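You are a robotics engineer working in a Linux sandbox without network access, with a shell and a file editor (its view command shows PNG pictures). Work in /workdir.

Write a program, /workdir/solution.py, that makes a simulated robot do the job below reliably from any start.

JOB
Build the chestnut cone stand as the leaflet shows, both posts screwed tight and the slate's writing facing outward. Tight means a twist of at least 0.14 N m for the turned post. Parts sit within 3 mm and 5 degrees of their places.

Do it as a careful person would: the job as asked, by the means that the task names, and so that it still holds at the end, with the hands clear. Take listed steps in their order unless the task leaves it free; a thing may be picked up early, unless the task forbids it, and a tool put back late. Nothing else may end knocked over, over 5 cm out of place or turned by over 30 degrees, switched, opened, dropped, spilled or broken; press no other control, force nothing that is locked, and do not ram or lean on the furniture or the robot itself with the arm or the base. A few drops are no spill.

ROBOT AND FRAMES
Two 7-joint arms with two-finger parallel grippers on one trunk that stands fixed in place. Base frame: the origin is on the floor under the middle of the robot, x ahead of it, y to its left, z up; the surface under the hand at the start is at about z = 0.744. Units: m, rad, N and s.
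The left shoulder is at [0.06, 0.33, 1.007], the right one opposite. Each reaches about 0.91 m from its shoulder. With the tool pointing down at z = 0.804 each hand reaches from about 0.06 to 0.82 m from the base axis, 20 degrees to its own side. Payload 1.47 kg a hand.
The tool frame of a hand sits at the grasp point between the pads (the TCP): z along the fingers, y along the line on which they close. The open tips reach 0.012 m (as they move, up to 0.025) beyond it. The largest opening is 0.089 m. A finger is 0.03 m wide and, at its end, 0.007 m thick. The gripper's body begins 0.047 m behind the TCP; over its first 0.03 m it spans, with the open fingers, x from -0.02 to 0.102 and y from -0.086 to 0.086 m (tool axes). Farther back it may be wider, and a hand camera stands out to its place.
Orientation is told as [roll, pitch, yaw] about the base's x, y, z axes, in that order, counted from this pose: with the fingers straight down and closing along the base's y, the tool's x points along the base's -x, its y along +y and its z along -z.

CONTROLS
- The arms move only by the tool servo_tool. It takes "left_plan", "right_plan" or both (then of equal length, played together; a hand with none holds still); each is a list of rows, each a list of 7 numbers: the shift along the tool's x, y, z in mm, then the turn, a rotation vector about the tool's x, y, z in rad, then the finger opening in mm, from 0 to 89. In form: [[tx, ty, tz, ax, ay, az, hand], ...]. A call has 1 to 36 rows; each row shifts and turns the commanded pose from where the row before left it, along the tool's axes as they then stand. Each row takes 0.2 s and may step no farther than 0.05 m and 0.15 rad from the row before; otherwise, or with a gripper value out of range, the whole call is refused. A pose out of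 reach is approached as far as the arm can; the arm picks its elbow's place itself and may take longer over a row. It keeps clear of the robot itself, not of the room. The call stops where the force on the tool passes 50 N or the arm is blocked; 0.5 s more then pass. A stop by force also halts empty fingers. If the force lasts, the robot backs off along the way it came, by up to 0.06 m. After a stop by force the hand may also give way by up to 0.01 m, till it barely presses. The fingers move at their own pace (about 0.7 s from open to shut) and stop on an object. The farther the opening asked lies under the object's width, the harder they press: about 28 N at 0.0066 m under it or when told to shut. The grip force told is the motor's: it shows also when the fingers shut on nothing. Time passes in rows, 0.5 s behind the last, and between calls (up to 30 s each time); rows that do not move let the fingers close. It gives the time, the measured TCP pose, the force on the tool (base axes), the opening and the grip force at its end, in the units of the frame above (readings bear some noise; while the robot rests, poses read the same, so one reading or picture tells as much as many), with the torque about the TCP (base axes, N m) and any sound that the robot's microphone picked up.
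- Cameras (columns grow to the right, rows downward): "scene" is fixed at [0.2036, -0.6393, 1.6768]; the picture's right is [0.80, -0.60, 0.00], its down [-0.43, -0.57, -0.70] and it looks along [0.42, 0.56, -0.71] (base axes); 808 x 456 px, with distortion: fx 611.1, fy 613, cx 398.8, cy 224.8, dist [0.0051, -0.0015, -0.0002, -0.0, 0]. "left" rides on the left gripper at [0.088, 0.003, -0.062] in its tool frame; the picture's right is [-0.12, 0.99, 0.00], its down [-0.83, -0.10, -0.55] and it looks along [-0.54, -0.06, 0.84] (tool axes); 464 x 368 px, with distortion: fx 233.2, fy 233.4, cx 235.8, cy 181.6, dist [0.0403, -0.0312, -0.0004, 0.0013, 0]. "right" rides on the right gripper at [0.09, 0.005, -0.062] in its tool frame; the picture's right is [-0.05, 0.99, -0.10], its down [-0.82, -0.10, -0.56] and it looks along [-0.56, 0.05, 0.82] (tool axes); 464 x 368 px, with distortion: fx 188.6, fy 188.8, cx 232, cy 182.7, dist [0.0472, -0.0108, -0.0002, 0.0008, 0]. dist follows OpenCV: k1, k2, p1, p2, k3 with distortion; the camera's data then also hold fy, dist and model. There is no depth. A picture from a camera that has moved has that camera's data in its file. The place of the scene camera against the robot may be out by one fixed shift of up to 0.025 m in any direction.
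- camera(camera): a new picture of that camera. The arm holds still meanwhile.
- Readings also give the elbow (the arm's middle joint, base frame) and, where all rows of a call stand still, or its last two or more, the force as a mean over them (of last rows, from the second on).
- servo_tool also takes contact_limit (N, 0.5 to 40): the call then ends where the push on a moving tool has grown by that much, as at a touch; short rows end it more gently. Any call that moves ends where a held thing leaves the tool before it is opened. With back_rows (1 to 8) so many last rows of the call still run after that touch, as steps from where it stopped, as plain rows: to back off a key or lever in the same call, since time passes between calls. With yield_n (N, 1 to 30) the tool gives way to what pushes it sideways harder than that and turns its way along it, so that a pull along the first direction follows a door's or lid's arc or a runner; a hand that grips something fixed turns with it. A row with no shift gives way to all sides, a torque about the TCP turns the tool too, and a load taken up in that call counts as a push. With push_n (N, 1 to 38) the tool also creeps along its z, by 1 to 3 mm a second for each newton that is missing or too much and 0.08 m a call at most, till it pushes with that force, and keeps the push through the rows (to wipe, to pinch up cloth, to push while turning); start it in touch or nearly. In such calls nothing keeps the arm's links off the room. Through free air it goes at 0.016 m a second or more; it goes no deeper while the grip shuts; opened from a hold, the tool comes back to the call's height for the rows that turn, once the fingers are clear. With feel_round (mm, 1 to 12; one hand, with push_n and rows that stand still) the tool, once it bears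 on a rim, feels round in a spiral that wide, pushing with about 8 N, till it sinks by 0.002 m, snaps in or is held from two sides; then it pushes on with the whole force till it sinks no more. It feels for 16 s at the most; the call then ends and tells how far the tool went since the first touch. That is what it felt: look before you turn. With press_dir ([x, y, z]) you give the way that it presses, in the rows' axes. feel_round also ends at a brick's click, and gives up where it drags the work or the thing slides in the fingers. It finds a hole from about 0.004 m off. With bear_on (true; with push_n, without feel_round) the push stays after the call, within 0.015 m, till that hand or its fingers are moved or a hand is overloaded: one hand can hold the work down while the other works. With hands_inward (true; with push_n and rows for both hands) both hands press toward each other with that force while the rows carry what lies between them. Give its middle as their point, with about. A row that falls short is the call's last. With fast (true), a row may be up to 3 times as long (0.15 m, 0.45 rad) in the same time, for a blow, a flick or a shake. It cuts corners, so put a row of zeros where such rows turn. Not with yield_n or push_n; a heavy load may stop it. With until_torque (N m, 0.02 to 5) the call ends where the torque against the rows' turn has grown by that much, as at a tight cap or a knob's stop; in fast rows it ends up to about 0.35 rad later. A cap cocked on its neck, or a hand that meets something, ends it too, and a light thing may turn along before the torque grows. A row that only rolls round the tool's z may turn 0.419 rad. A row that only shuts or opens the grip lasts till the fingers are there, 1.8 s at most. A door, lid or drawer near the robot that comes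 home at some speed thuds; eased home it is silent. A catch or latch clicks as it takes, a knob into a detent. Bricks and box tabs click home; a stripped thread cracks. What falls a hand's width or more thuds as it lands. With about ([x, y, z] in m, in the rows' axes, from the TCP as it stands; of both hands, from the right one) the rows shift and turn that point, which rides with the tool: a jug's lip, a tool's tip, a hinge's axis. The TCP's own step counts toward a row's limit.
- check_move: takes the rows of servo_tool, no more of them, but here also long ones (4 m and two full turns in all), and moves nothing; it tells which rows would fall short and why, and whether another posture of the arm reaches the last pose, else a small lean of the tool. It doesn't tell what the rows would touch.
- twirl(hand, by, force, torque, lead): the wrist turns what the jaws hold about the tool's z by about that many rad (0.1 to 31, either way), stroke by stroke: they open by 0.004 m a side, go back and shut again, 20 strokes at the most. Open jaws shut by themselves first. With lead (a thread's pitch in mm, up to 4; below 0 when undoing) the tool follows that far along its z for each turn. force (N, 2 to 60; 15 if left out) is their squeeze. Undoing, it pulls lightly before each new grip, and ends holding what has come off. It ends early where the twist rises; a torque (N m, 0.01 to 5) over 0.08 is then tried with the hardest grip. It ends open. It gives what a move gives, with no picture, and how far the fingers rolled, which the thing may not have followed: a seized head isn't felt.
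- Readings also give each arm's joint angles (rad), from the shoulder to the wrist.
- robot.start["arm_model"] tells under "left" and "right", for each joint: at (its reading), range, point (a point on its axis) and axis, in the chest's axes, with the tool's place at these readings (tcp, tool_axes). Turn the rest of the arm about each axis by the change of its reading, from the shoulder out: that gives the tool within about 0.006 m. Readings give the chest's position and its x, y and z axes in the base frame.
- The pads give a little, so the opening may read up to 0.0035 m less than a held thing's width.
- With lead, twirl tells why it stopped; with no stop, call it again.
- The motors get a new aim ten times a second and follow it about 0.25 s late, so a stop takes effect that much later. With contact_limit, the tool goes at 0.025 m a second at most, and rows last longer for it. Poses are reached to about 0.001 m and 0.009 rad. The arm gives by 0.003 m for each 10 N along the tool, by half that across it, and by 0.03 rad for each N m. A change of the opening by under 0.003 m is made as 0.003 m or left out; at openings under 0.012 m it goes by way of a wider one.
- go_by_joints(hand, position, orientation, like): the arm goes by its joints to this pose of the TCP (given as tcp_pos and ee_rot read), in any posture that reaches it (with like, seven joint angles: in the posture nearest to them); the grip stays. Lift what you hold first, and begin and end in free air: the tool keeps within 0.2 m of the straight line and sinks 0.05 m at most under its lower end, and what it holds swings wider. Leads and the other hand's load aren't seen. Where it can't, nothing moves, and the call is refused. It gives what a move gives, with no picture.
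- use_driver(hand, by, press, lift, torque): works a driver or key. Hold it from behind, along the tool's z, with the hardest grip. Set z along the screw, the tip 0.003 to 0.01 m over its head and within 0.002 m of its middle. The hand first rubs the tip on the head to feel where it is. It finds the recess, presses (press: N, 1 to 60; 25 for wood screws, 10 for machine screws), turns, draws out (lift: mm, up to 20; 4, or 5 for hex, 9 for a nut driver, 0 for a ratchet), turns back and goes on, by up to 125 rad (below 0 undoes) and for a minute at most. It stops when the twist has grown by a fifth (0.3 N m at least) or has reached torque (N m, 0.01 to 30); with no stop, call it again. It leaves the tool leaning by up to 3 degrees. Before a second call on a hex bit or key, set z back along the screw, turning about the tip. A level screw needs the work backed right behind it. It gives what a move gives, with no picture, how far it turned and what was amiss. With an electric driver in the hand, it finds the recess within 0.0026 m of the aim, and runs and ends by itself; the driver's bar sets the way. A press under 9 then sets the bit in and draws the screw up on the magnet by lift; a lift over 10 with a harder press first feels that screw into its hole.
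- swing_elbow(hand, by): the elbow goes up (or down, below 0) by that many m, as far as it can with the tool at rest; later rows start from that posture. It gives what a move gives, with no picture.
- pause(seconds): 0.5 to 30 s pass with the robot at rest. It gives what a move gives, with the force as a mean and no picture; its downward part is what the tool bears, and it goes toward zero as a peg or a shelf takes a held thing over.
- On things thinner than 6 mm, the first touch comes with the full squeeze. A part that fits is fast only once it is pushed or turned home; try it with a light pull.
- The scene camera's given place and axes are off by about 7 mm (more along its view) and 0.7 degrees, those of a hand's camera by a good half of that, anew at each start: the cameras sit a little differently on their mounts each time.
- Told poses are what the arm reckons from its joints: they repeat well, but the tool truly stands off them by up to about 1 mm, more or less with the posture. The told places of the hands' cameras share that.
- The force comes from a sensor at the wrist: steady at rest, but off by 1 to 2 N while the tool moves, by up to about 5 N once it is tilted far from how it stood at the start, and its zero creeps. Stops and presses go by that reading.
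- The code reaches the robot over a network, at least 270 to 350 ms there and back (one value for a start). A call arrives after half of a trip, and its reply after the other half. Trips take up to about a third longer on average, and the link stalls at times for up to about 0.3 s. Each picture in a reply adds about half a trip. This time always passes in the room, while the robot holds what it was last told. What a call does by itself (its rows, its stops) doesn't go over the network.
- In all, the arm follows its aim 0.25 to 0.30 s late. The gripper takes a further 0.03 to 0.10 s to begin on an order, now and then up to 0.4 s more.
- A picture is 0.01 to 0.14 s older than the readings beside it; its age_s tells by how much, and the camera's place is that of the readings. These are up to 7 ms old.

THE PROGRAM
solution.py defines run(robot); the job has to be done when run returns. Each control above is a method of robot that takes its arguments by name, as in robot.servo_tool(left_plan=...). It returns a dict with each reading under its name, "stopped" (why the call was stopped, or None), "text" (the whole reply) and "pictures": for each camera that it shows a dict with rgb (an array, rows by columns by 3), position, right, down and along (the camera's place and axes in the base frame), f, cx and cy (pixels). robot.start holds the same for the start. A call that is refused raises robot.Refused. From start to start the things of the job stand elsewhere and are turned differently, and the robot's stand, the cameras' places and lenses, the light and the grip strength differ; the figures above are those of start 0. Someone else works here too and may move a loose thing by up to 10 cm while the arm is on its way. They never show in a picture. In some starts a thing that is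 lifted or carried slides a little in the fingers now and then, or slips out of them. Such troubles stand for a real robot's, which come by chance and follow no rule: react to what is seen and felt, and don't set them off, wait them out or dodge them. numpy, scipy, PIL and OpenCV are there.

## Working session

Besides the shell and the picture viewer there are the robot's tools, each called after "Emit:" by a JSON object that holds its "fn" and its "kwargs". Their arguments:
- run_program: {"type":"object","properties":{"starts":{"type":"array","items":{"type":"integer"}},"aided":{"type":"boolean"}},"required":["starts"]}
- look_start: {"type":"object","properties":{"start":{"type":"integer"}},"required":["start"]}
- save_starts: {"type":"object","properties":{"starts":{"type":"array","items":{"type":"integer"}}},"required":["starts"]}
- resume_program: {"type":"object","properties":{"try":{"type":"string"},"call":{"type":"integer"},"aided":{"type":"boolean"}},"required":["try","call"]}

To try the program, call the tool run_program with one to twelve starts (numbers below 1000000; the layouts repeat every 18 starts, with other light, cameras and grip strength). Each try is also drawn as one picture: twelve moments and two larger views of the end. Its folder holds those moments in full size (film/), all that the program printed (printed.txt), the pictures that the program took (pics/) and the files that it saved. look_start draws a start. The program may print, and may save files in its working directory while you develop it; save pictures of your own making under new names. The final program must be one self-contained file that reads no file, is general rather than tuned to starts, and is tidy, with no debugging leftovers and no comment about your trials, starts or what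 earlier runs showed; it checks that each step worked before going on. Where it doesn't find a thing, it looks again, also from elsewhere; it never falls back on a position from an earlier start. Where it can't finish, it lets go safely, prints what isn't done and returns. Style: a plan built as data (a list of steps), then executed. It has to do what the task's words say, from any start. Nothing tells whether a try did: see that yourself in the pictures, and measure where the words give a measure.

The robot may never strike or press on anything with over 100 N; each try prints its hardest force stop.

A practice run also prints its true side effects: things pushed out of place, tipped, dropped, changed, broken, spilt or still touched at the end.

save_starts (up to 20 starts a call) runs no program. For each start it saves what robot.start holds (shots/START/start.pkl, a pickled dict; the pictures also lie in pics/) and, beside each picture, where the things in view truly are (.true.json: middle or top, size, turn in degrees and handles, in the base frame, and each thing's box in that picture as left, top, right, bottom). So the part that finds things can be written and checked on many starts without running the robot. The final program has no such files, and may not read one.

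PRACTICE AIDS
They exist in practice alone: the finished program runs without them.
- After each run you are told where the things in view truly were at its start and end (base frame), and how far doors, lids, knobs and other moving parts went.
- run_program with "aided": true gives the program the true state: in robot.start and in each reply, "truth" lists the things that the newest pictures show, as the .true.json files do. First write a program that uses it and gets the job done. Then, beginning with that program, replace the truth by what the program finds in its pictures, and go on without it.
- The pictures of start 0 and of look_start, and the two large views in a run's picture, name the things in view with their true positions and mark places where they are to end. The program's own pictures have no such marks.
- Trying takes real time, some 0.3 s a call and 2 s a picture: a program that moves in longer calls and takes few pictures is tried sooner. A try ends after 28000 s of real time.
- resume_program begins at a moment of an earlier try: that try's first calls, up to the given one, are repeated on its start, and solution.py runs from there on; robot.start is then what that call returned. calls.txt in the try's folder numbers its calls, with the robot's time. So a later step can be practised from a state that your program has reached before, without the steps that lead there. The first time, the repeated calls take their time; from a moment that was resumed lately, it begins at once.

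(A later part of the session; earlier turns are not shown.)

```bash
cd /workdir && wc -l src/*.py && cat src/g_steps.py
```

```text
   209 src/a_geometry.py
   274 src/b_things.py
   302 src/c_vision.py
   300 src/d_arm.py
   266 src/e_scene.py
   487 src/f_handling.py
   461 src/g_steps.py
  2299 total


# ---------------------------------------------------------------- the steps

TIGHT = 0.2  # N m
FINGER_ROOM = 7.0  # between the shut fingers and a side that they are to push
FINGER_THICKNESS = 11.0
THREAD = 5.0  # how far a post sinks while it is screwed in


def by_reach(scene, kind):
    """The free seats for a kind of part, in the order of their distance from the nearer shoulder."""
    return sorted(scene.free_seats(kind), key=lambda seat: scene.least_stretch(scene.seat_pose(seat)))


def at_a_seat(scene, kind, within):
    """A part that stands at a free seat but does not count as fitted, and that seat."""
    pairs = ((thing, seat) for thing, seat in product(scene.loose(kind), scene.free_seats(kind))
             if apart(thing.pose, scene.seat_pose(seat))[0] < within and thing.pose[Z, Z] > 0.95)
    return next(pairs, (None, None))


def is_seated(scene, thing, seat, views):
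    """Measures a part against its seat, and counts it as fitted if it is there."""
    fit(scene.foot, views, scene.things, spread=(3, 3, 0, 0, 0, 0.03))
    thing.pose = goal = scene.seat_pose(seat)
    middle = thing.centre
    share, _ = fit(thing, views, scene.things, thing.play_in_seat, goal)
    if share > 0.5 and norm(thing.centre - middle) < 3.5 and apart(goal, thing.pose)[1] < thing.slant:
        thing.base, thing.seat = scene.foot, seat
    return thing.base is scene.foot


def both_sides(scene, thing):
    return [scene.inspect(thing, way * scene.foot.pose[:3, Y], 0.8) for way in (1, -1)]


def check_seated(scene, thing, seat, lookers=()):
    """Checks a part in its seat from where the hands are and, in doubt, from both sides of the stand."""
    if lookers and is_seated(scene, thing, seat, [arm.look() for arm in lookers]):
        return
    scene.clear_hands()
    if not is_seated(scene, thing, seat, both_sides(scene, thing)):
        raise Setback(f'the {thing.name} does not sit in its place')


def stand_post(scene, stud):
    """Stands a post on its brass end, where the hand that is to screw it in can take it from above."""
    arm = min(scene.arms, key=lambda arm: arm.stretch(scene.seat_pose(stud)))
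    for _ in range(4):
        standing = [post for post in scene.loose(Post) if post.pose[Z, Z] > 0.9]
        if standing:
            return standing[0]
        wish = (560, 0.7 * scene.seat_pose(stud)[Y, 3] + 0.3 * arm.shoulder[Y])
        spots = [spot for spot in scene.free_spots(60, None) if arm.stretch(shift(*spot)) < 660]
        targets = table_targets(scene.foot, np.eye(4), spots, wish)
        taker = take(scene, lambda: plan_transfer(scene.arms, next_parts(scene, Post), post_side_grasps, targets))
        if taker:
            put_down(scene, taker, targets)
        else:
            make_handy(scene, Post, post_side_grasps)
    raise Setback('no post could be stood up')


def reach_post(scene, post):
    """Puts the open fingers round a post that stands on its stud, and gives that arm."""
    def price(cost, arm, thing, grasp, joints):
        picking = plan_picking(arm, thing, grasp, joints)
        return picking and Transfer(cost + picking[0], arm, thing, grasp, picking[1])
    if not (transfer := reach_for(scene, lambda: cheapest(reachable(scene.arms, [post], post_top_grasps), price))):
        raise Setback('no hand gets at the post')
    return transfer.arm


def screw_down(arm):
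    """Turns the post between the fingers until it is tight, and draws the hand up off it."""
    for _ in range(3):
        stopped = arm.command('twirl', hand=arm.name, by=25.0, force=15.0, lead=1.0, torque=TIGHT) or ''
        arm.opening = arm.width
        if stopped:
            break
    arm.grip(50)
    arm.move(shift(z=75) @ arm.aim)
    if 'twist' not in stopped:
        raise Setback('the post did not come tight')


def fit_post(scene):
    post, stud = at_a_seat(scene, Post, 9)
    if post:
        arm = reach_post(scene, post)
    else:
        stud = by_reach(scene, Post)[0]
        post = stand_post(scene, stud)
        start = scene.seat_pose(stud @ shift(z=THREAD))
        targets = [Target(0, start @ turn(Z, yaw), 40 * UP) for yaw in circle(12)]
        if not (arm := take(scene, lambda: plan_transfer(scene.arms, [post], post_top_grasps, targets))):
            raise Setback('no hand can bring the post to its stud')
        set_in(scene, arm, targets, play=2.6, feel=True)
        arm.other.park()
        post.pose, arm.held = start, None
    screw_down(arm)
    check_seated(scene, post, stud, [arm])


def slides_freely(scene, thing, poses, length, width):
    """Whether a flat thing can be slid through these poses without meeting another one or leaving the table."""
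    along, across = np.linspace(-length / 2, length / 2, 23), np.linspace(-width / 2, width / 2, 7)
    rims = place(poses, thing.scale * np.vstack([grid(along, across[::6], [10]), grid(along[::22], across, [10])]))
    room = gap([other for other in scene.things if thing not in (other, other.base)] + [scene.room], rims, 0)
    on_table = scene.room.inside(poses[-1, :3, 3], overhang=-100) > 0
    return on_table and (room >= np.minimum(room[0] - 1 + np.arange(len(room)), 6)).all()


def plan_push(scene):
    """How to push the foot by one of its sides until a hand can work above each free stud; None if it is to stay."""
    def strain(pose):
        return max([686] + [scene.least_stretch(pose @ foot.sized(stud)) for stud in scene.free_seats(Post)])

    def price(cost, side, way):
        if not slides_freely(scene, foot, line(foot.pose, way @ foot.pose, 5), 340, 115):
            return None
        tools = [pinch(site, scene.room.table + 14 * foot.scale, 0, 0, (-30, 30))
                 for *_, site in sites(side, (0, -12, 12), (0, -8, -16, -22))]
        return plan_stroke(scene, foot, tools, way, cost)
    foot, options = scene.foot, []
    if strain(foot.pose) < 698:
        return None
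    for (yaw, half), length in product(zip(circle(4), (57.5, 170) * 2), range(5, 130, 5)):
        side = foot.pose @ turn(Z, yaw) @ shift(0, -half * foot.scale - FINGER_ROOM - FINGER_THICKNESS, 24 * foot.scale)
        gain = strain(foot.pose) - strain(shift(*length * side[:3, Y]) @ foot.pose) - length / 15
        if gain > 3:
            options.append((-gain, side, shift(*(length + FINGER_ROOM) * side[:3, Y])))
    return cheapest(options, price)


def push_foot(scene):
    if not (stroke := plan_push(scene)):
        return
    arm, tool, way = stroke.arm, stroke.tool, stroke.way
    begin_stroke(scene, scene.foot, stroke, play=4)
    arm.touch(way @ tool, force=25)
    slack = shift(*-FINGER_ROOM * unit(way[:3, 3]))
    scene.foot.pose = slack @ shift(*(arm.pose - tool)[:2, 3]) @ scene.foot.pose
    arm.move(slack @ arm.aim @ HOVER, step=10)
    arm.grip(OPEN)
    refind(scene, scene.foot, arm)


def rail_targets(scene):
    return [Target(0, scene.seat_pose(Rail.seats[0]) @ turn(Z, yaw), 45 * UP) for yaw in (0, pi)]


def plan_slide(scene, rail):
    """A transfer and an end pose for sliding the rail over the table.

    It is the shortest slide after which the rail can be gripped firmly or, failing that, one that brings it nearer.
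    """
    def can_be_taken(end):
        rail.pose = end
        onward = plan_transfer(scene.arms, [rail], rail_grasps, rail_targets(scene))
        rail.pose = start
        return onward and crowding(onward.arm, rail, end, end[None] @ onward.grasp.pose, onward.grasp.opening) < 1

    def slider(end):
        for (cost, arm, _, grasp, joints), picking in grips:
            tools = line(start, end, 10, 0.06) @ grasp.pose
            path = arm.servo_path(joints, np.concatenate([tools, line(tools[-1], tools[-1] @ BACK, 20)]))
            if path is not None and arm.clearance(path, hand_balls(grasp.opening), scene.besides(rail)).min() > 3:
                return Transfer(cost, arm, rail, grasp, picking[1])
        return None
    start, pivot = rail.pose, shift(*rail.centre)
    grips = sorted(reachable(scene.arms, [rail], rail_sliding_grasps), key=lambda option: option[0])
    grips = [(option, picking) for option in grips if (picking := plan_picking(*option[1:]))]
    moves = grid(range(-240, 21, 15), range(-300, 301, 25), [0], [0], [0], radians(range(-45, 46, 9)))
    ends, length = pivot @ nudge(moves) @ inv(pivot) @ start, norm(moves * [1, 1, 0, 0, 0, 200], axis=1)
    reach = np.array([scene.least_stretch(end) for end in ends])
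    for final, farthest, weight in ((True, 790, 2), (False, scene.least_stretch(start) - 20, 8)):
        order = np.argsort(length + weight * np.maximum(reach - 700, 0))
        for end in ends[order[(reach < farthest)[order] & (length > 20)[order]]]:
            if slides_freely(scene, rail, line(start, end, 10, 0.06), 330, 58) and (transfer := slider(end)):
                if not final or all(can_be_taken(shift(miss) @ end) for miss in (-8, 8, -2)):
                    return transfer, end
    return None, None


def refind(scene, thing, arm):
    """Sees where a thing has got to after this arm has slid it."""
    views = [arm.look(), scene.inspect(thing, (-1, 0, 0), 0.3)]
    if fit(thing, views, scene.things, reaches=(16, 12, 9, 6, 3, 2, 1.5))[0] < 0.6:
        scene.forget(thing)
        raise Setback(f'the {thing.name} did not go where it was slid')


def slide_rail(scene, rail):
    transfer, end = plan_slide(scene, rail)
    if not transfer:
        return shove(scene, [rail])
    arm, grasp = reach_for(scene, lambda: transfer).arm, transfer.grasp
    arm.grip(grasp.width + 3)
    arm.grip(max(grasp.width - 16, 35.5 * rail.scale))  # any narrower, and the fingertips could climb out of the holes
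    poses = line(rail.pose, end, 5, 0.03)
    arm.follow(shift(z=1) @ poses @ grasp.pose, contact_limit=15.0)
    rail.pose = poses[apart(arm.pose, poses @ grasp.pose)[0].argmin()]
    arm.grip(grasp.opening)
    arm.withdraw()
    return refind(scene, rail, arm)


def sits_already(scene, kind):
    """Whether a part that does not count as fitted turns out to be in its seat."""
    thing, seat = at_a_seat(scene, kind, 8)
    with suppress(Setback):
        if thing:
            check_seated(scene, thing, seat)
    return thing and thing.base is scene.foot


def fit_rail(scene):
    def plan():
        transfer = plan_transfer(scene.arms, [rail], rail_grasps, rail_targets(scene))
        return None if transfer and choosy and transfer.grasp.cost >= 1.6 else transfer
    if sits_already(scene, Rail):
        return
    for attempt in range(3):
        rail = next_parts(scene, Rail)[0]
        choosy = attempt == 0 and rail.pose[Z, 3] < scene.room.table + 3
        if arm := take(scene, plan):
            break
        slide_rail(scene, rail)
    else:
        raise Setback('the rail did not come into reach')
    lookers = set_in(scene, arm, rail_targets(scene), play=5)
    check_seated(scene, let_go(arm), Rail.seats[0], lookers)


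def fit_cone(scene):
    if sits_already(scene, Cone):
        return
    cone, cup = at_a_seat(scene, Cone, 35)
    cup = cup if cone else by_reach(scene, Cone)[-1]
    home, rise = scene.seat_pose(cup), 135 * scene.foot.scale
    targets = [Target(drop / 12, home @ shift(z=drop) @ turn(Z, yaw), (rise - drop) * UP)
               for yaw, drop in product(circle(24), (0, 10, 20))]
    for _ in range(3):
        cones = [cone] if cone else next_parts(scene, Cone)
        if arm := take(scene, lambda: plan_transfer(scene.arms, cones, cone_grasps, targets)):
            break
        make_handy(scene, Cone, cone_grasps)
    else:
        raise Setback('no cone can be brought to the rail')
    lookers = set_in(scene, arm, targets, play=2.5)
    check_seated(scene, let_go(arm), cup, lookers)


def writing_on(scene, slate, side):
    """Looks at a face of the slate: 0 if it is blank, 1 or -1 if the writing's top is toward z or -z, None if hidden.

    The writing is a white word above a yellow price.
    """
    view = scene.inspect(slate, side * slate.pose[:3, Y], 0.8 * norm(slate.pose[:2, Y]))
    scene.confirm(slate, [view])
    points = grid(np.linspace(-50, 50, 51), [3.5 * side], np.linspace(15, 45, 16))
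    spots = place(slate.pose, points * slate.scale)
    sight = unit(view.eye - spots)
    seen = view.shows(spots) & ~meets(scene.besides(slate), spots, sight)
    if seen.mean() < 0.6 or np.mean(sight @ slate.pose[:3, Y]) * side < 0.3:
        return None
    pixels, heights = view.project(spots[seen])[0], points[seen, Z]
    light, yellow = sample(view.light, pixels), sample(view.warmth, pixels) > 0.2
    chalk = light > np.percentile(light, 20) + 0.08
    if np.mean(chalk & yellow) < 0.04:
        return 0
    return 1 if np.sum(chalk * np.where(yellow, -1, 1) * (heights - 30)) > 0 else -1


def read_slate(scene, slate, side):
    """Looks at a face of the slate, and tells whether that shows where the writing is.

    If so, the slate's frame is turned so that the writing stands upright on its side of -y.
    """
    top = writing_on(scene, slate, side)
    in_holder = slate.pose[Z, Z] > 0.9 and gap(scene.all(Holder), slate.pose[None, :3, 3], 0) < 6
    if top == 0 and in_holder:
        side, top = -side, 1
    if top:
        over = shift(z=60 * slate.scale) @ turn(Y, pi) if top < 0 else np.eye(4)
        slate.seat = slate.seat @ turn(Z, pi * (side > 0)) @ over
    return bool(top)


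def meeting_targets(scene, giver, slate, side):
    """The slate upright in the air between the arms, with this side of it toward the giver's own."""
    targets = []
    for x, y, height, yaw in grid((420, 500, 580), range(-180, 181, 90), (100, 170, 240), circle(12)):
        pose = shift(x, y, scene.room.table + height) @ turn(Z, yaw)
        if side * pose[Y, Y] * np.sign(giver.shoulder[Y]) > 0.7 and giver.other.stretch(pose) < 640:
            if gap(scene.besides(slate), pose[None, :3, 3], 0) > 80:
                targets.append(Target(height / 100 + (580 - x) / 300 + abs(y - slate.centre[Y]) / 400, pose, 5 * UP))
    return targets


def hold_slate_up(scene, slate):
    """One hand takes a slate that lies flat by its edges and holds it upright, for the other to take over."""
    wrist = slate_targets(scene)[-1].pose @ shift(z=310)
    known = read_slate(scene, slate, np.sign(slate.pose[Z, Y]))
    upper = np.sign(slate.pose[Z, Y])
    for giver in (arm for arm in scene.arms if arm.other.stretch(wrist) <= max(scene.least_stretch(wrist), 670)):
        targets = meeting_targets(scene, giver, slate, upper)
        if take(scene, lambda: plan_transfer([giver], [slate], slate_edge_grasps, targets)):
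            bring(giver, targets)
            check_hold(scene, giver, [giver.look()])
            if not (known or read_slate(scene, slate, -upper) or read_slate(scene, slate, upper)):
                raise Setback('the writing on the slate could not be seen')
            giver.hold = inv(giver.pose) @ slate.pose
            if slate.pose[Z, Z] < 0.95:
                bring(giver, meeting_targets(scene, giver, slate, -np.sign(giver.hold[Z, Y])))
            giver.claim = []
            return True
    return False


def slate_targets(scene):
    """The slate with its lower edge in the slot's mouth, leaning outward so that the hand clears rail and cones."""
    poses = [(lean, scene.seat_pose(shift(0, -39.5, 19)) @ turn(X, radians(lean))) for lean in range(6, 25, 3)]
    return [Target(lean / 15 + (lean > 21), pose, 40 * pose[:3, Z]) for lean, pose in poses]


def right_slate(scene, arm):
    """Loosens the grip and draws the fingers up and inward, so that the slate comes upright and sinks into the slot."""
    slate, arm.held = arm.held, None
    arm.grip(13)
    tips = place(inv(arm.hold), [[0, 0, tip_length(13)]])[0]
    leans = scene.seat_pose(shift(0, -38, 70)) @ turn(X, radians(range(12, 27, 2)))
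    tops, balls = leans @ shift(0, *-tips[1:]) @ inv(arm.hold), hand_balls(13)
    top = tops[np.minimum(gap(arm.obstacles(slate), place(tops, balls[:, :3]), balls[:, 3]), 7).argmax()]
    arm.move(top, step=3)
    arm.grip(10)
    arm.move(shift(z=8) @ top, step=1)
    arm.withdraw()
    slate.pose = scene.seat_pose(Slate.seats[0])


def check_writing(scene, slate):
    if writing_on(scene, slate, -1) in (0, -1):
        slate.pose = slate.pose @ turn(Z, pi)
        raise Setback('the writing does not face outward')


def fit_slate(scene):
    """Brings the slate to the slot, unless it leans in there already, and sets it upright."""
    def plan():
        return plan_transfer([arm for arm in scene.arms if not arm.held], [slate], slate_grasps, slate_targets(scene))
    slate = next_parts(scene, Slate)[0]
    with suppress(Setback):
        if sits_already(scene, Slate):
            return check_writing(scene, slate)
    if abs(slate.pose[Z, Z]) > 0.7:
        near = -1 if slate.pose[X, Y] > 0 else 1
        if not (read_slate(scene, slate, near) or read_slate(scene, slate, -near)):
            raise Setback('the writing on the slate could not be seen')
    elif not hold_slate_up(scene, slate):
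        return make_handy(scene, Slate, slate_edge_grasps)
    distance, lean = apart(scene.seat_pose(Slate.seats[0]), slate.pose)
    if distance < 3 and 0.11 < lean < 0.3 and (transfer := reach_for(scene, plan)):
        arm = transfer.arm
        arm.held, arm.hold = slate, hold_of(slate, transfer.grasp)
    elif arm := take(scene, plan):
        set_in(scene, arm, slate_targets(scene), play=1.2)
    else:
        return shove(scene, [slate])
    right_slate(scene, arm)
    check_seated(scene, slate, Slate.seats[0])
    return check_writing(scene, slate)


def look_over(scene):
    """Checks from both sides that the parts which only rest in their seats are still there."""
    scene.clear_hands()
    views = both_sides(scene, scene.fitted(Rail)[0])
    for thing in scene.fitted(Rail) + scene.fitted(Cone) + scene.fitted(Slate):
        share, count = agreement(thing, views, scene.things, 3)
        if count > 20 and share < 0.5:
            check_seated(scene, thing, thing.seat)
    scene.looked_over = True


# ---------------------------------------------------------------- the plan

def has(kind, count):
    return lambda scene: len(scene.fitted(kind)) >= count


Step = namedtuple('Step', 'name action done')

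PLAN = [
    Step('find the parts', Scene.learn, lambda scene: scene.things),
    Step('bring the foot into reach', push_foot, lambda scene: scene.things and not plan_push(scene)),
    Step('screw in the first post', fit_post, has(Post, 1)),
    Step('screw in the second post', fit_post, has(Post, 2)),
    Step('lay the rail on the posts', fit_rail, has(Rail, 1)),
    Step('set in the first cone', fit_cone, has(Cone, 1)),
    Step('set in the second cone', fit_cone, has(Cone, 2)),
    Step('set in the third cone', fit_cone, has(Cone, 3)),
    Step('stand the slate in the slot, its writing outward', fit_slate, has(Slate, 1)),
    Step('look the stand over', look_over, lambda scene: scene.looked_over),
    Step('take the hands clear', Scene.clear_hands, lambda scene: all(arm.parked for arm in scene.arms)),
]
ATTEMPTS = 14


def put_back(scene, arm):
    """Leaves the held thing where it was taken, else on a free spot, else on what is right under it."""
    thing = arm.held
    spare = table_targets(thing, thing.rests[0], scene.free_spots(110, thing), (540, 0))
    try:
        put_down(scene, arm, [arm.source._replace(cost=-3)] + spare)
    except Setback:
        if arm.held:
            arm.touch(shift(z=scene.room.table - arm.aim[Z, 3]) @ arm.aim)
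            let_go(arm)


def free_hands(scene):
    """Puts down whatever is still held, and takes the hands up and away."""
    for arm in sorted(scene.arms, key=lambda arm: bool(arm.held)):
        if arm.held:
            put_back(scene, arm)
        if arm.clearance(arm.joints, arm.tool_balls(), scene.things) < 15:
            arm.grip(max(arm.opening, arm.width + 8))
            arm.withdraw()
    scene.clear_hands()


GIVE_UP = Step('let go', free_hands, None)


def carry_out(scene, step, look_first):
    """Tries a step, after a fresh look at the table if need be; tells whether it went through."""
    try:
        if look_first:
            free_hands(scene)
            if scene.things:
                scene.relearn()
        step.action(scene)
    except Exception as trouble:  # whatever it is, the hands must not be left holding something
        print(f'{step.name}: {trouble}')
        return False
    return True


def run(robot):
    scene, attempts, went_well = Scene(robot), Counter(), True
    while open_steps := [step for step in PLAN if not step.done(scene)]:
        attempts[open_steps[0]] += 1
        if attempts[open_steps[0]] > ATTEMPTS:
            carry_out(scene, GIVE_UP, look_first=False)
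            print('Not done:', '; '.join(step.name for step in PLAN if not step.done(scene)))
            return
        went_well = carry_out(scene, open_steps[0], look_first=not went_well)
    print('The stand is built.')
```

```bash
cd /workdir && cat src/e_scene.py
```

```text
# ---------------------------------------------------------------- knowing where things are

class Scene:
    """The arms, the room and the things, and the ways to look at them."""

    def __init__(self, robot):
        link = Link(robot)
        self.arms = [Arm('left', 1, link, self), Arm('right', -1, link, self)]
        self.room, self.foot, self.things = Room(), Foot(1.0), []
        self.handled = set()  # the kinds of things that have been taken up
        self.shoves = []  # from where and which way things have been shoved
        self.misses = []  # where the fingers have failed to get hold of a thing
        self.looked_over = False

    def all(self, kind):
        return [thing for thing in self.things if isinstance(thing, kind)]

    def besides(self, thing):
        return [other for other in self.things if other is not thing]

    def forget(self, thing):
        """Strikes a part off the known things, together with what stands in it."""
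        if thing is not self.foot:
            self.things = [other for other in self.things if thing not in (other, other.base)]

    def loose(self, kind):
        return [thing for thing in self.all(kind) if thing.base is not self.foot]

    def fitted(self, kind):
        return [thing for thing in self.all(kind) if thing.base is self.foot]

    def is_elusive(self, thing):
        return thing.askew and sum(norm(miss - thing.centre) < 10 for miss in self.misses) > 1

    def free_seats(self, kind):
        return [seat for seat in kind.seats if not any(thing.seat is seat for thing in self.fitted(kind))]

    def seat_pose(self, seat):
        return self.foot.pose @ self.foot.sized(seat)

    def least_stretch(self, pose):
        return min(arm.stretch(pose) for arm in self.arms)

    def part_arms(self):
        for arm in self.arms:
            while arm.way_back:
                arm.go_straight(arm.way_back.pop())

    def clear_hands(self):
        with suppress(Setback):
            self.arms[0].park()
        for arm in self.arms[::-1]:
            arm.park()

    def viewpoints(self, arm, target, distance, directions, rolls):
        """Postures that show the target from these directions (cost, azimuth, slant), the cheapest first."""
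        found = []
        for (cost, azimuth, slant), roll in product(directions, rolls):
            eye = shift(*target) @ turn(Z, azimuth) @ turn(Y, slant) @ turn(Z, roll - azimuth) @ shift(z=distance)
            effort, joints = arm.posture(eye @ DOWN @ inv(arm.camera.gaze), arm.joints)
            if joints is not None:
                found.append((cost + effort, joints))
        room = arm.clearance(np.reshape([joints for _, joints in found], (-1, 7)), hand_balls(OPEN), arm.obstacles())
        return sorted((option for option, free in zip(found, room) if free > 25), key=lambda option: option[0])

    def take_up(self, options):
        """Sends a hand to the first of the viewpoints (arm, posture) that it can get to; gives that arm or None."""
        for arm, joints in options:
            with suppress(Setback):
                arm.other.park()
                arm.go(joints)
                arm.grip(OPEN)
                return arm
        return None

    def face(self, thing, sides, slant, distance=230, lower=0):
        """Points a free hand's camera at a thing, from as near to one of the sides and the slant as it gets."""
        target = thing.centre - lower * UP
        wishes = unit(np.array(sides) * [1, 1, 0]) * np.sin(slant) + UP * np.cos(slant)
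        angles = np.vstack([[0, 0], grid(circle(12), [0.3, 0.55, 0.8, 1.05])])
        rays = (spin(Z, angles[:, 0]) @ spin(Y, angles[:, 1]))[:, :, Z]
        costs, options = 4 * cdist(rays, wishes).min(1), []
        for arm in (arm for arm in self.arms if not arm.held):
            sight = target + rays[:, None] * np.arange(70, distance, 20)[:, None]
            blocked = gap(arm.obstacles(thing, thing.base), sight, 0) < 0
            directions = np.c_[costs + 3 * blocked, angles][costs < 5]
            for extra in (0, 70):
                found = self.viewpoints(arm, target, distance + extra, directions, circle(8))
                options += [(cost + extra / 100, arm, joints) for cost, joints in found[:6:2]]
        return self.take_up(option[1:] for option in sorted(options, key=lambda option: option[0])[:4])

    def inspect(self, thing, side, slant):
        if not (arm := self.face(thing, [side], slant)):
            raise Setback(f'no hand can get a view of the {thing.name}')
        return arm.look()

    def survey(self, spots=((490, 280), (780, 280))):
        """Pictures of the whole table from above; each hand takes the spots on its own side."""
        views = []
        for arm, (x, y) in product(self.arms, spots):
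            target = (x, np.copysign(y, arm.shoulder[Y]), self.room.table)
            options = self.viewpoints(arm, target, 410, [(0, 0, 0), (3, pi, 0.3)], [-pi / 2, pi / 2])
            if self.take_up((arm, joints) for _, joints in options):
                views.append(arm.look())
        return views

    def tour(self, arm, target, count=5):
        """Pictures of a point from poses that differ as much as the arm's reach allows."""
        options = self.viewpoints(arm, target, 280, grid([0], circle(8), [0.35, 0.7]), circle(8))
        joints = np.reshape([option[1] for option in options], (-1, 7))
        joints = joints[arm.tool(joints)[:, Z, 3] > self.room.table + 125]
        poses, novelty, chosen = arm.tool(joints), np.full(len(joints), 9.0), []
        for _ in range(min(count, len(joints))):
            best = np.argmax(novelty - awkwardness(joints))
            distance, angle = apart(poses[best], poses)
            novelty = np.minimum(novelty, angle + distance / 300)
            chosen.append(joints[best])
        chosen.sort(key=lambda posture: posture[6])
        return [arm.look() for posture in chosen if self.take_up([(arm, posture)])]

    def find_foot(self, views):
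        """Finds the foot, and from it the kit's scale, the table's height and the cameras' seats."""
        self.room.front, self.room.back = table_extent(views, self.room.table)
        found = [(score, scale, pose) for scale in (0.94, 1.0, 1.06)
                 for score, pose in guesses(Foot(scale), np.eye(4), self.room.table, views, [], self.room)]
        for _, self.foot.scale, self.foot.pose in sorted(found, key=lambda guess: -guess[0]):
            if self.calibrate(views):
                return True
        return False

    def calibrate(self, views):
        calibrate(self.foot, views, self.things)
        if agreement(self.foot, views, self.things)[0] < 0.78:
            for arm in self.arms:
                arm.camera.correction = np.eye(4)
            return False
        self.room.table = self.foot.pose[Z, 3]
        self.room.front, self.room.back = table_extent(views, self.room.table)
        self.things = [self.foot]
        return True

    def is_borne(self, thing):
        """Whether a thing could stay as it lies: flat on the table, or else on or against another thing."""
        centre = thing.centre
        if centre[Z] < self.room.table or self.room.inside(centre) < -30 or self.foot.distance(centre) < 0:
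            return False
        rests = [shift(z=self.room.table) @ thing.sized(rest) for rest in thing.rests]
        flat = any(np.allclose(rest[Z], thing.pose[Z]) for rest in rests)
        return flat or gap(self.things, *thing.balls_at(thing.pose)) < 6

    def sightings(self, thing, views):
        """Yields (merit, pose, askew) for a thing: flat on the table or the foot, then at a seat or leaning."""
        def merit(score, share):
            return score + share if share > 0.5 and self.is_borne(thing) else 0
        starts = [(0.8, self.seat_pose(seat)) for seat in self.free_seats(type(thing))]
        for level, rest in product((self.room.table, self.foot.centre[Z]), thing.rests):
            found = []
            for score, thing.pose in guesses(thing, rest, level, views, self.things, self.room):
                if score > 0.35:
                    starts.append((score - 0.12, thing.pose))
                    worth = merit(score, fit(thing, views, self.things)[0])
                    overlaps = gap(self.things, thing.balls_at(shift(z=6) @ thing.pose)[0], 0) < 1
                    found.append((min(worth, LIKELY) if overlaps else worth, thing.pose, False))
            yield from found
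            if any(sighting[0] > SURE for sighting in found):
                return
        if isinstance(thing, Slate):
            poses = [pose for _, pose in starts] + [holder.pose @ Holder.groove for holder in self.all(Holder)]
            starts = [(0.74, pose) for pose in poses + [darkest_pose(thing, pose, views) for pose in poses]]
        for score, thing.pose in starts if thing.seats else []:
            yield merit(score, fit(thing, views, self.things, (8, 8, 8, 0.15, 0.15, 0.1))[0]), thing.pose, True

    def spot(self, thing, views):
        """Gives a thing the likeliest of its sightings, and tells the merit of that."""
        sightings = self.sightings(thing, views)
        merit, thing.pose, thing.askew = max(sightings, key=lambda sighting: sighting[0], default=(0, None, False))
        return merit

    def find(self, kind, views):
        """Looks for one more thing of this kind, in doubt also from close by; tells whether it is there."""
        thing = kind(self.foot.scale)
        merit = self.spot(thing, views)
        if 1 < merit < SURE:
            self.things.append(thing)
            close = [arm.look() for way in (1, -1) if (arm := self.face(thing, [(0, way, 0)], 0.4, 300))]
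            self.forget(thing)
            merit = self.spot(thing, views + close)
        if merit >= LIKELY:
            self.things.append(thing)
        return merit >= LIKELY

    def find_missing(self, views):
        """Looks for whatever of the kit is not known; tells whether all of it is known now."""
        for kind, count in KIT.items():
            if kind is Slate and self.all(Holder) and not self.all(Slate) and Slate not in self.handled:
                slate = Slate(self.foot.scale)
                slate.base, slate.seat = self.all(Holder)[0], Holder.groove
                if agreement(slate, views, self.things, 2.5)[0] > 0.35:
                    self.things.append(slate)
            while len(self.all(kind)) < count and self.find(kind, views):
                pass
        return all(len(self.all(kind)) == count for kind, count in KIT.items())

    def learn(self):
        """Finds everything for the first time."""
        for arm in self.arms:
            arm.park()
        self.things = []
        views = self.survey()
        if not self.find_foot(views):
            views += self.survey(SECOND_LOOK)
            if not self.find_foot(views):
                raise Setback('the foot was not found')
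        self.find_missing(views)
        close = [view for arm in self.arms[::-1] for view in self.tour(arm, self.foot.centre)]
        if not self.calibrate(views + close):
            self.things = []
            raise Setback('the pictures of the foot do not agree')
        self.complete(views)

    def complete(self, views):
        if not self.find_missing(views):
            self.find_missing(views + self.survey(SECOND_LOOK))

    def relearn(self):
        """Looks over the table again, and finds anew whatever is not where it was."""
        views = self.survey()
        if fit(self.foot, views, self.things)[0] < 0.6:
            self.foot.pose = next(guesses(self.foot, np.eye(4), self.room.table, views, [], self.room))[1]
            fit(self.foot, views, self.things)
        for thing in self.things[1:]:
            share, count = agreement(thing, views, self.things, 2.5)
            if count > 20 and share < (0.3 if thing.base else 0.6):
                self.forget(thing)
        self.complete(views)

    def confirm(self, thing, views):
        """Refits a thing in close pictures, checks that its neighbours are in place, and tells how far it was off."""
        thing = thing.base or thing
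        before, spread = thing.pose, (3, 3, 3, 0.05, 0.05, 0.03) if thing.askew else (3, 3, 0, 0, 0, 0.03)
        share, count = fit(thing, views, self.things, spread)
        if count < 20 or share < 0.6:
            thing.pose = before
        if count >= 20 and share < (0.35 if thing is self.foot else 0.6):
            self.forget(thing)
            raise Setback(f'the {thing.name} is not where it was')
        for other in self.things[1:]:
            if not other.base and all(other is not arm.held for arm in self.arms):
                share, count = agreement(other, views, self.things, 5)
                if count > 35 and share < 0.3 and norm(other.centre - thing.centre) < 200:
                    raise Setback(f'the {other.name} is not where it was')
        distance, angle = apart(before, thing.pose)
        return distance + 60 * angle

    def free_spots(self, radius, thing):
        """Places on the table that leave a thing so much room."""
        spots = grid(np.arange(460, 721, 20), np.arange(-500, 501, 20), [self.room.table])
        room = np.minimum(gap(self.besides(thing), spots[:, None], 0), self.room.inside(spots, overhang=-40))
        return spots[room > radius]


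KIT = {Rail: 1, Holder: 1, Slate: 1, Cone: 3, Post: 2}  # besides the foot, in the order of looking for them
LIKELY, SURE = 1.3, 1.75  # merits of a sighting
SECOND_LOOK = ((480, 60), (720, 60), (600, 480))
```

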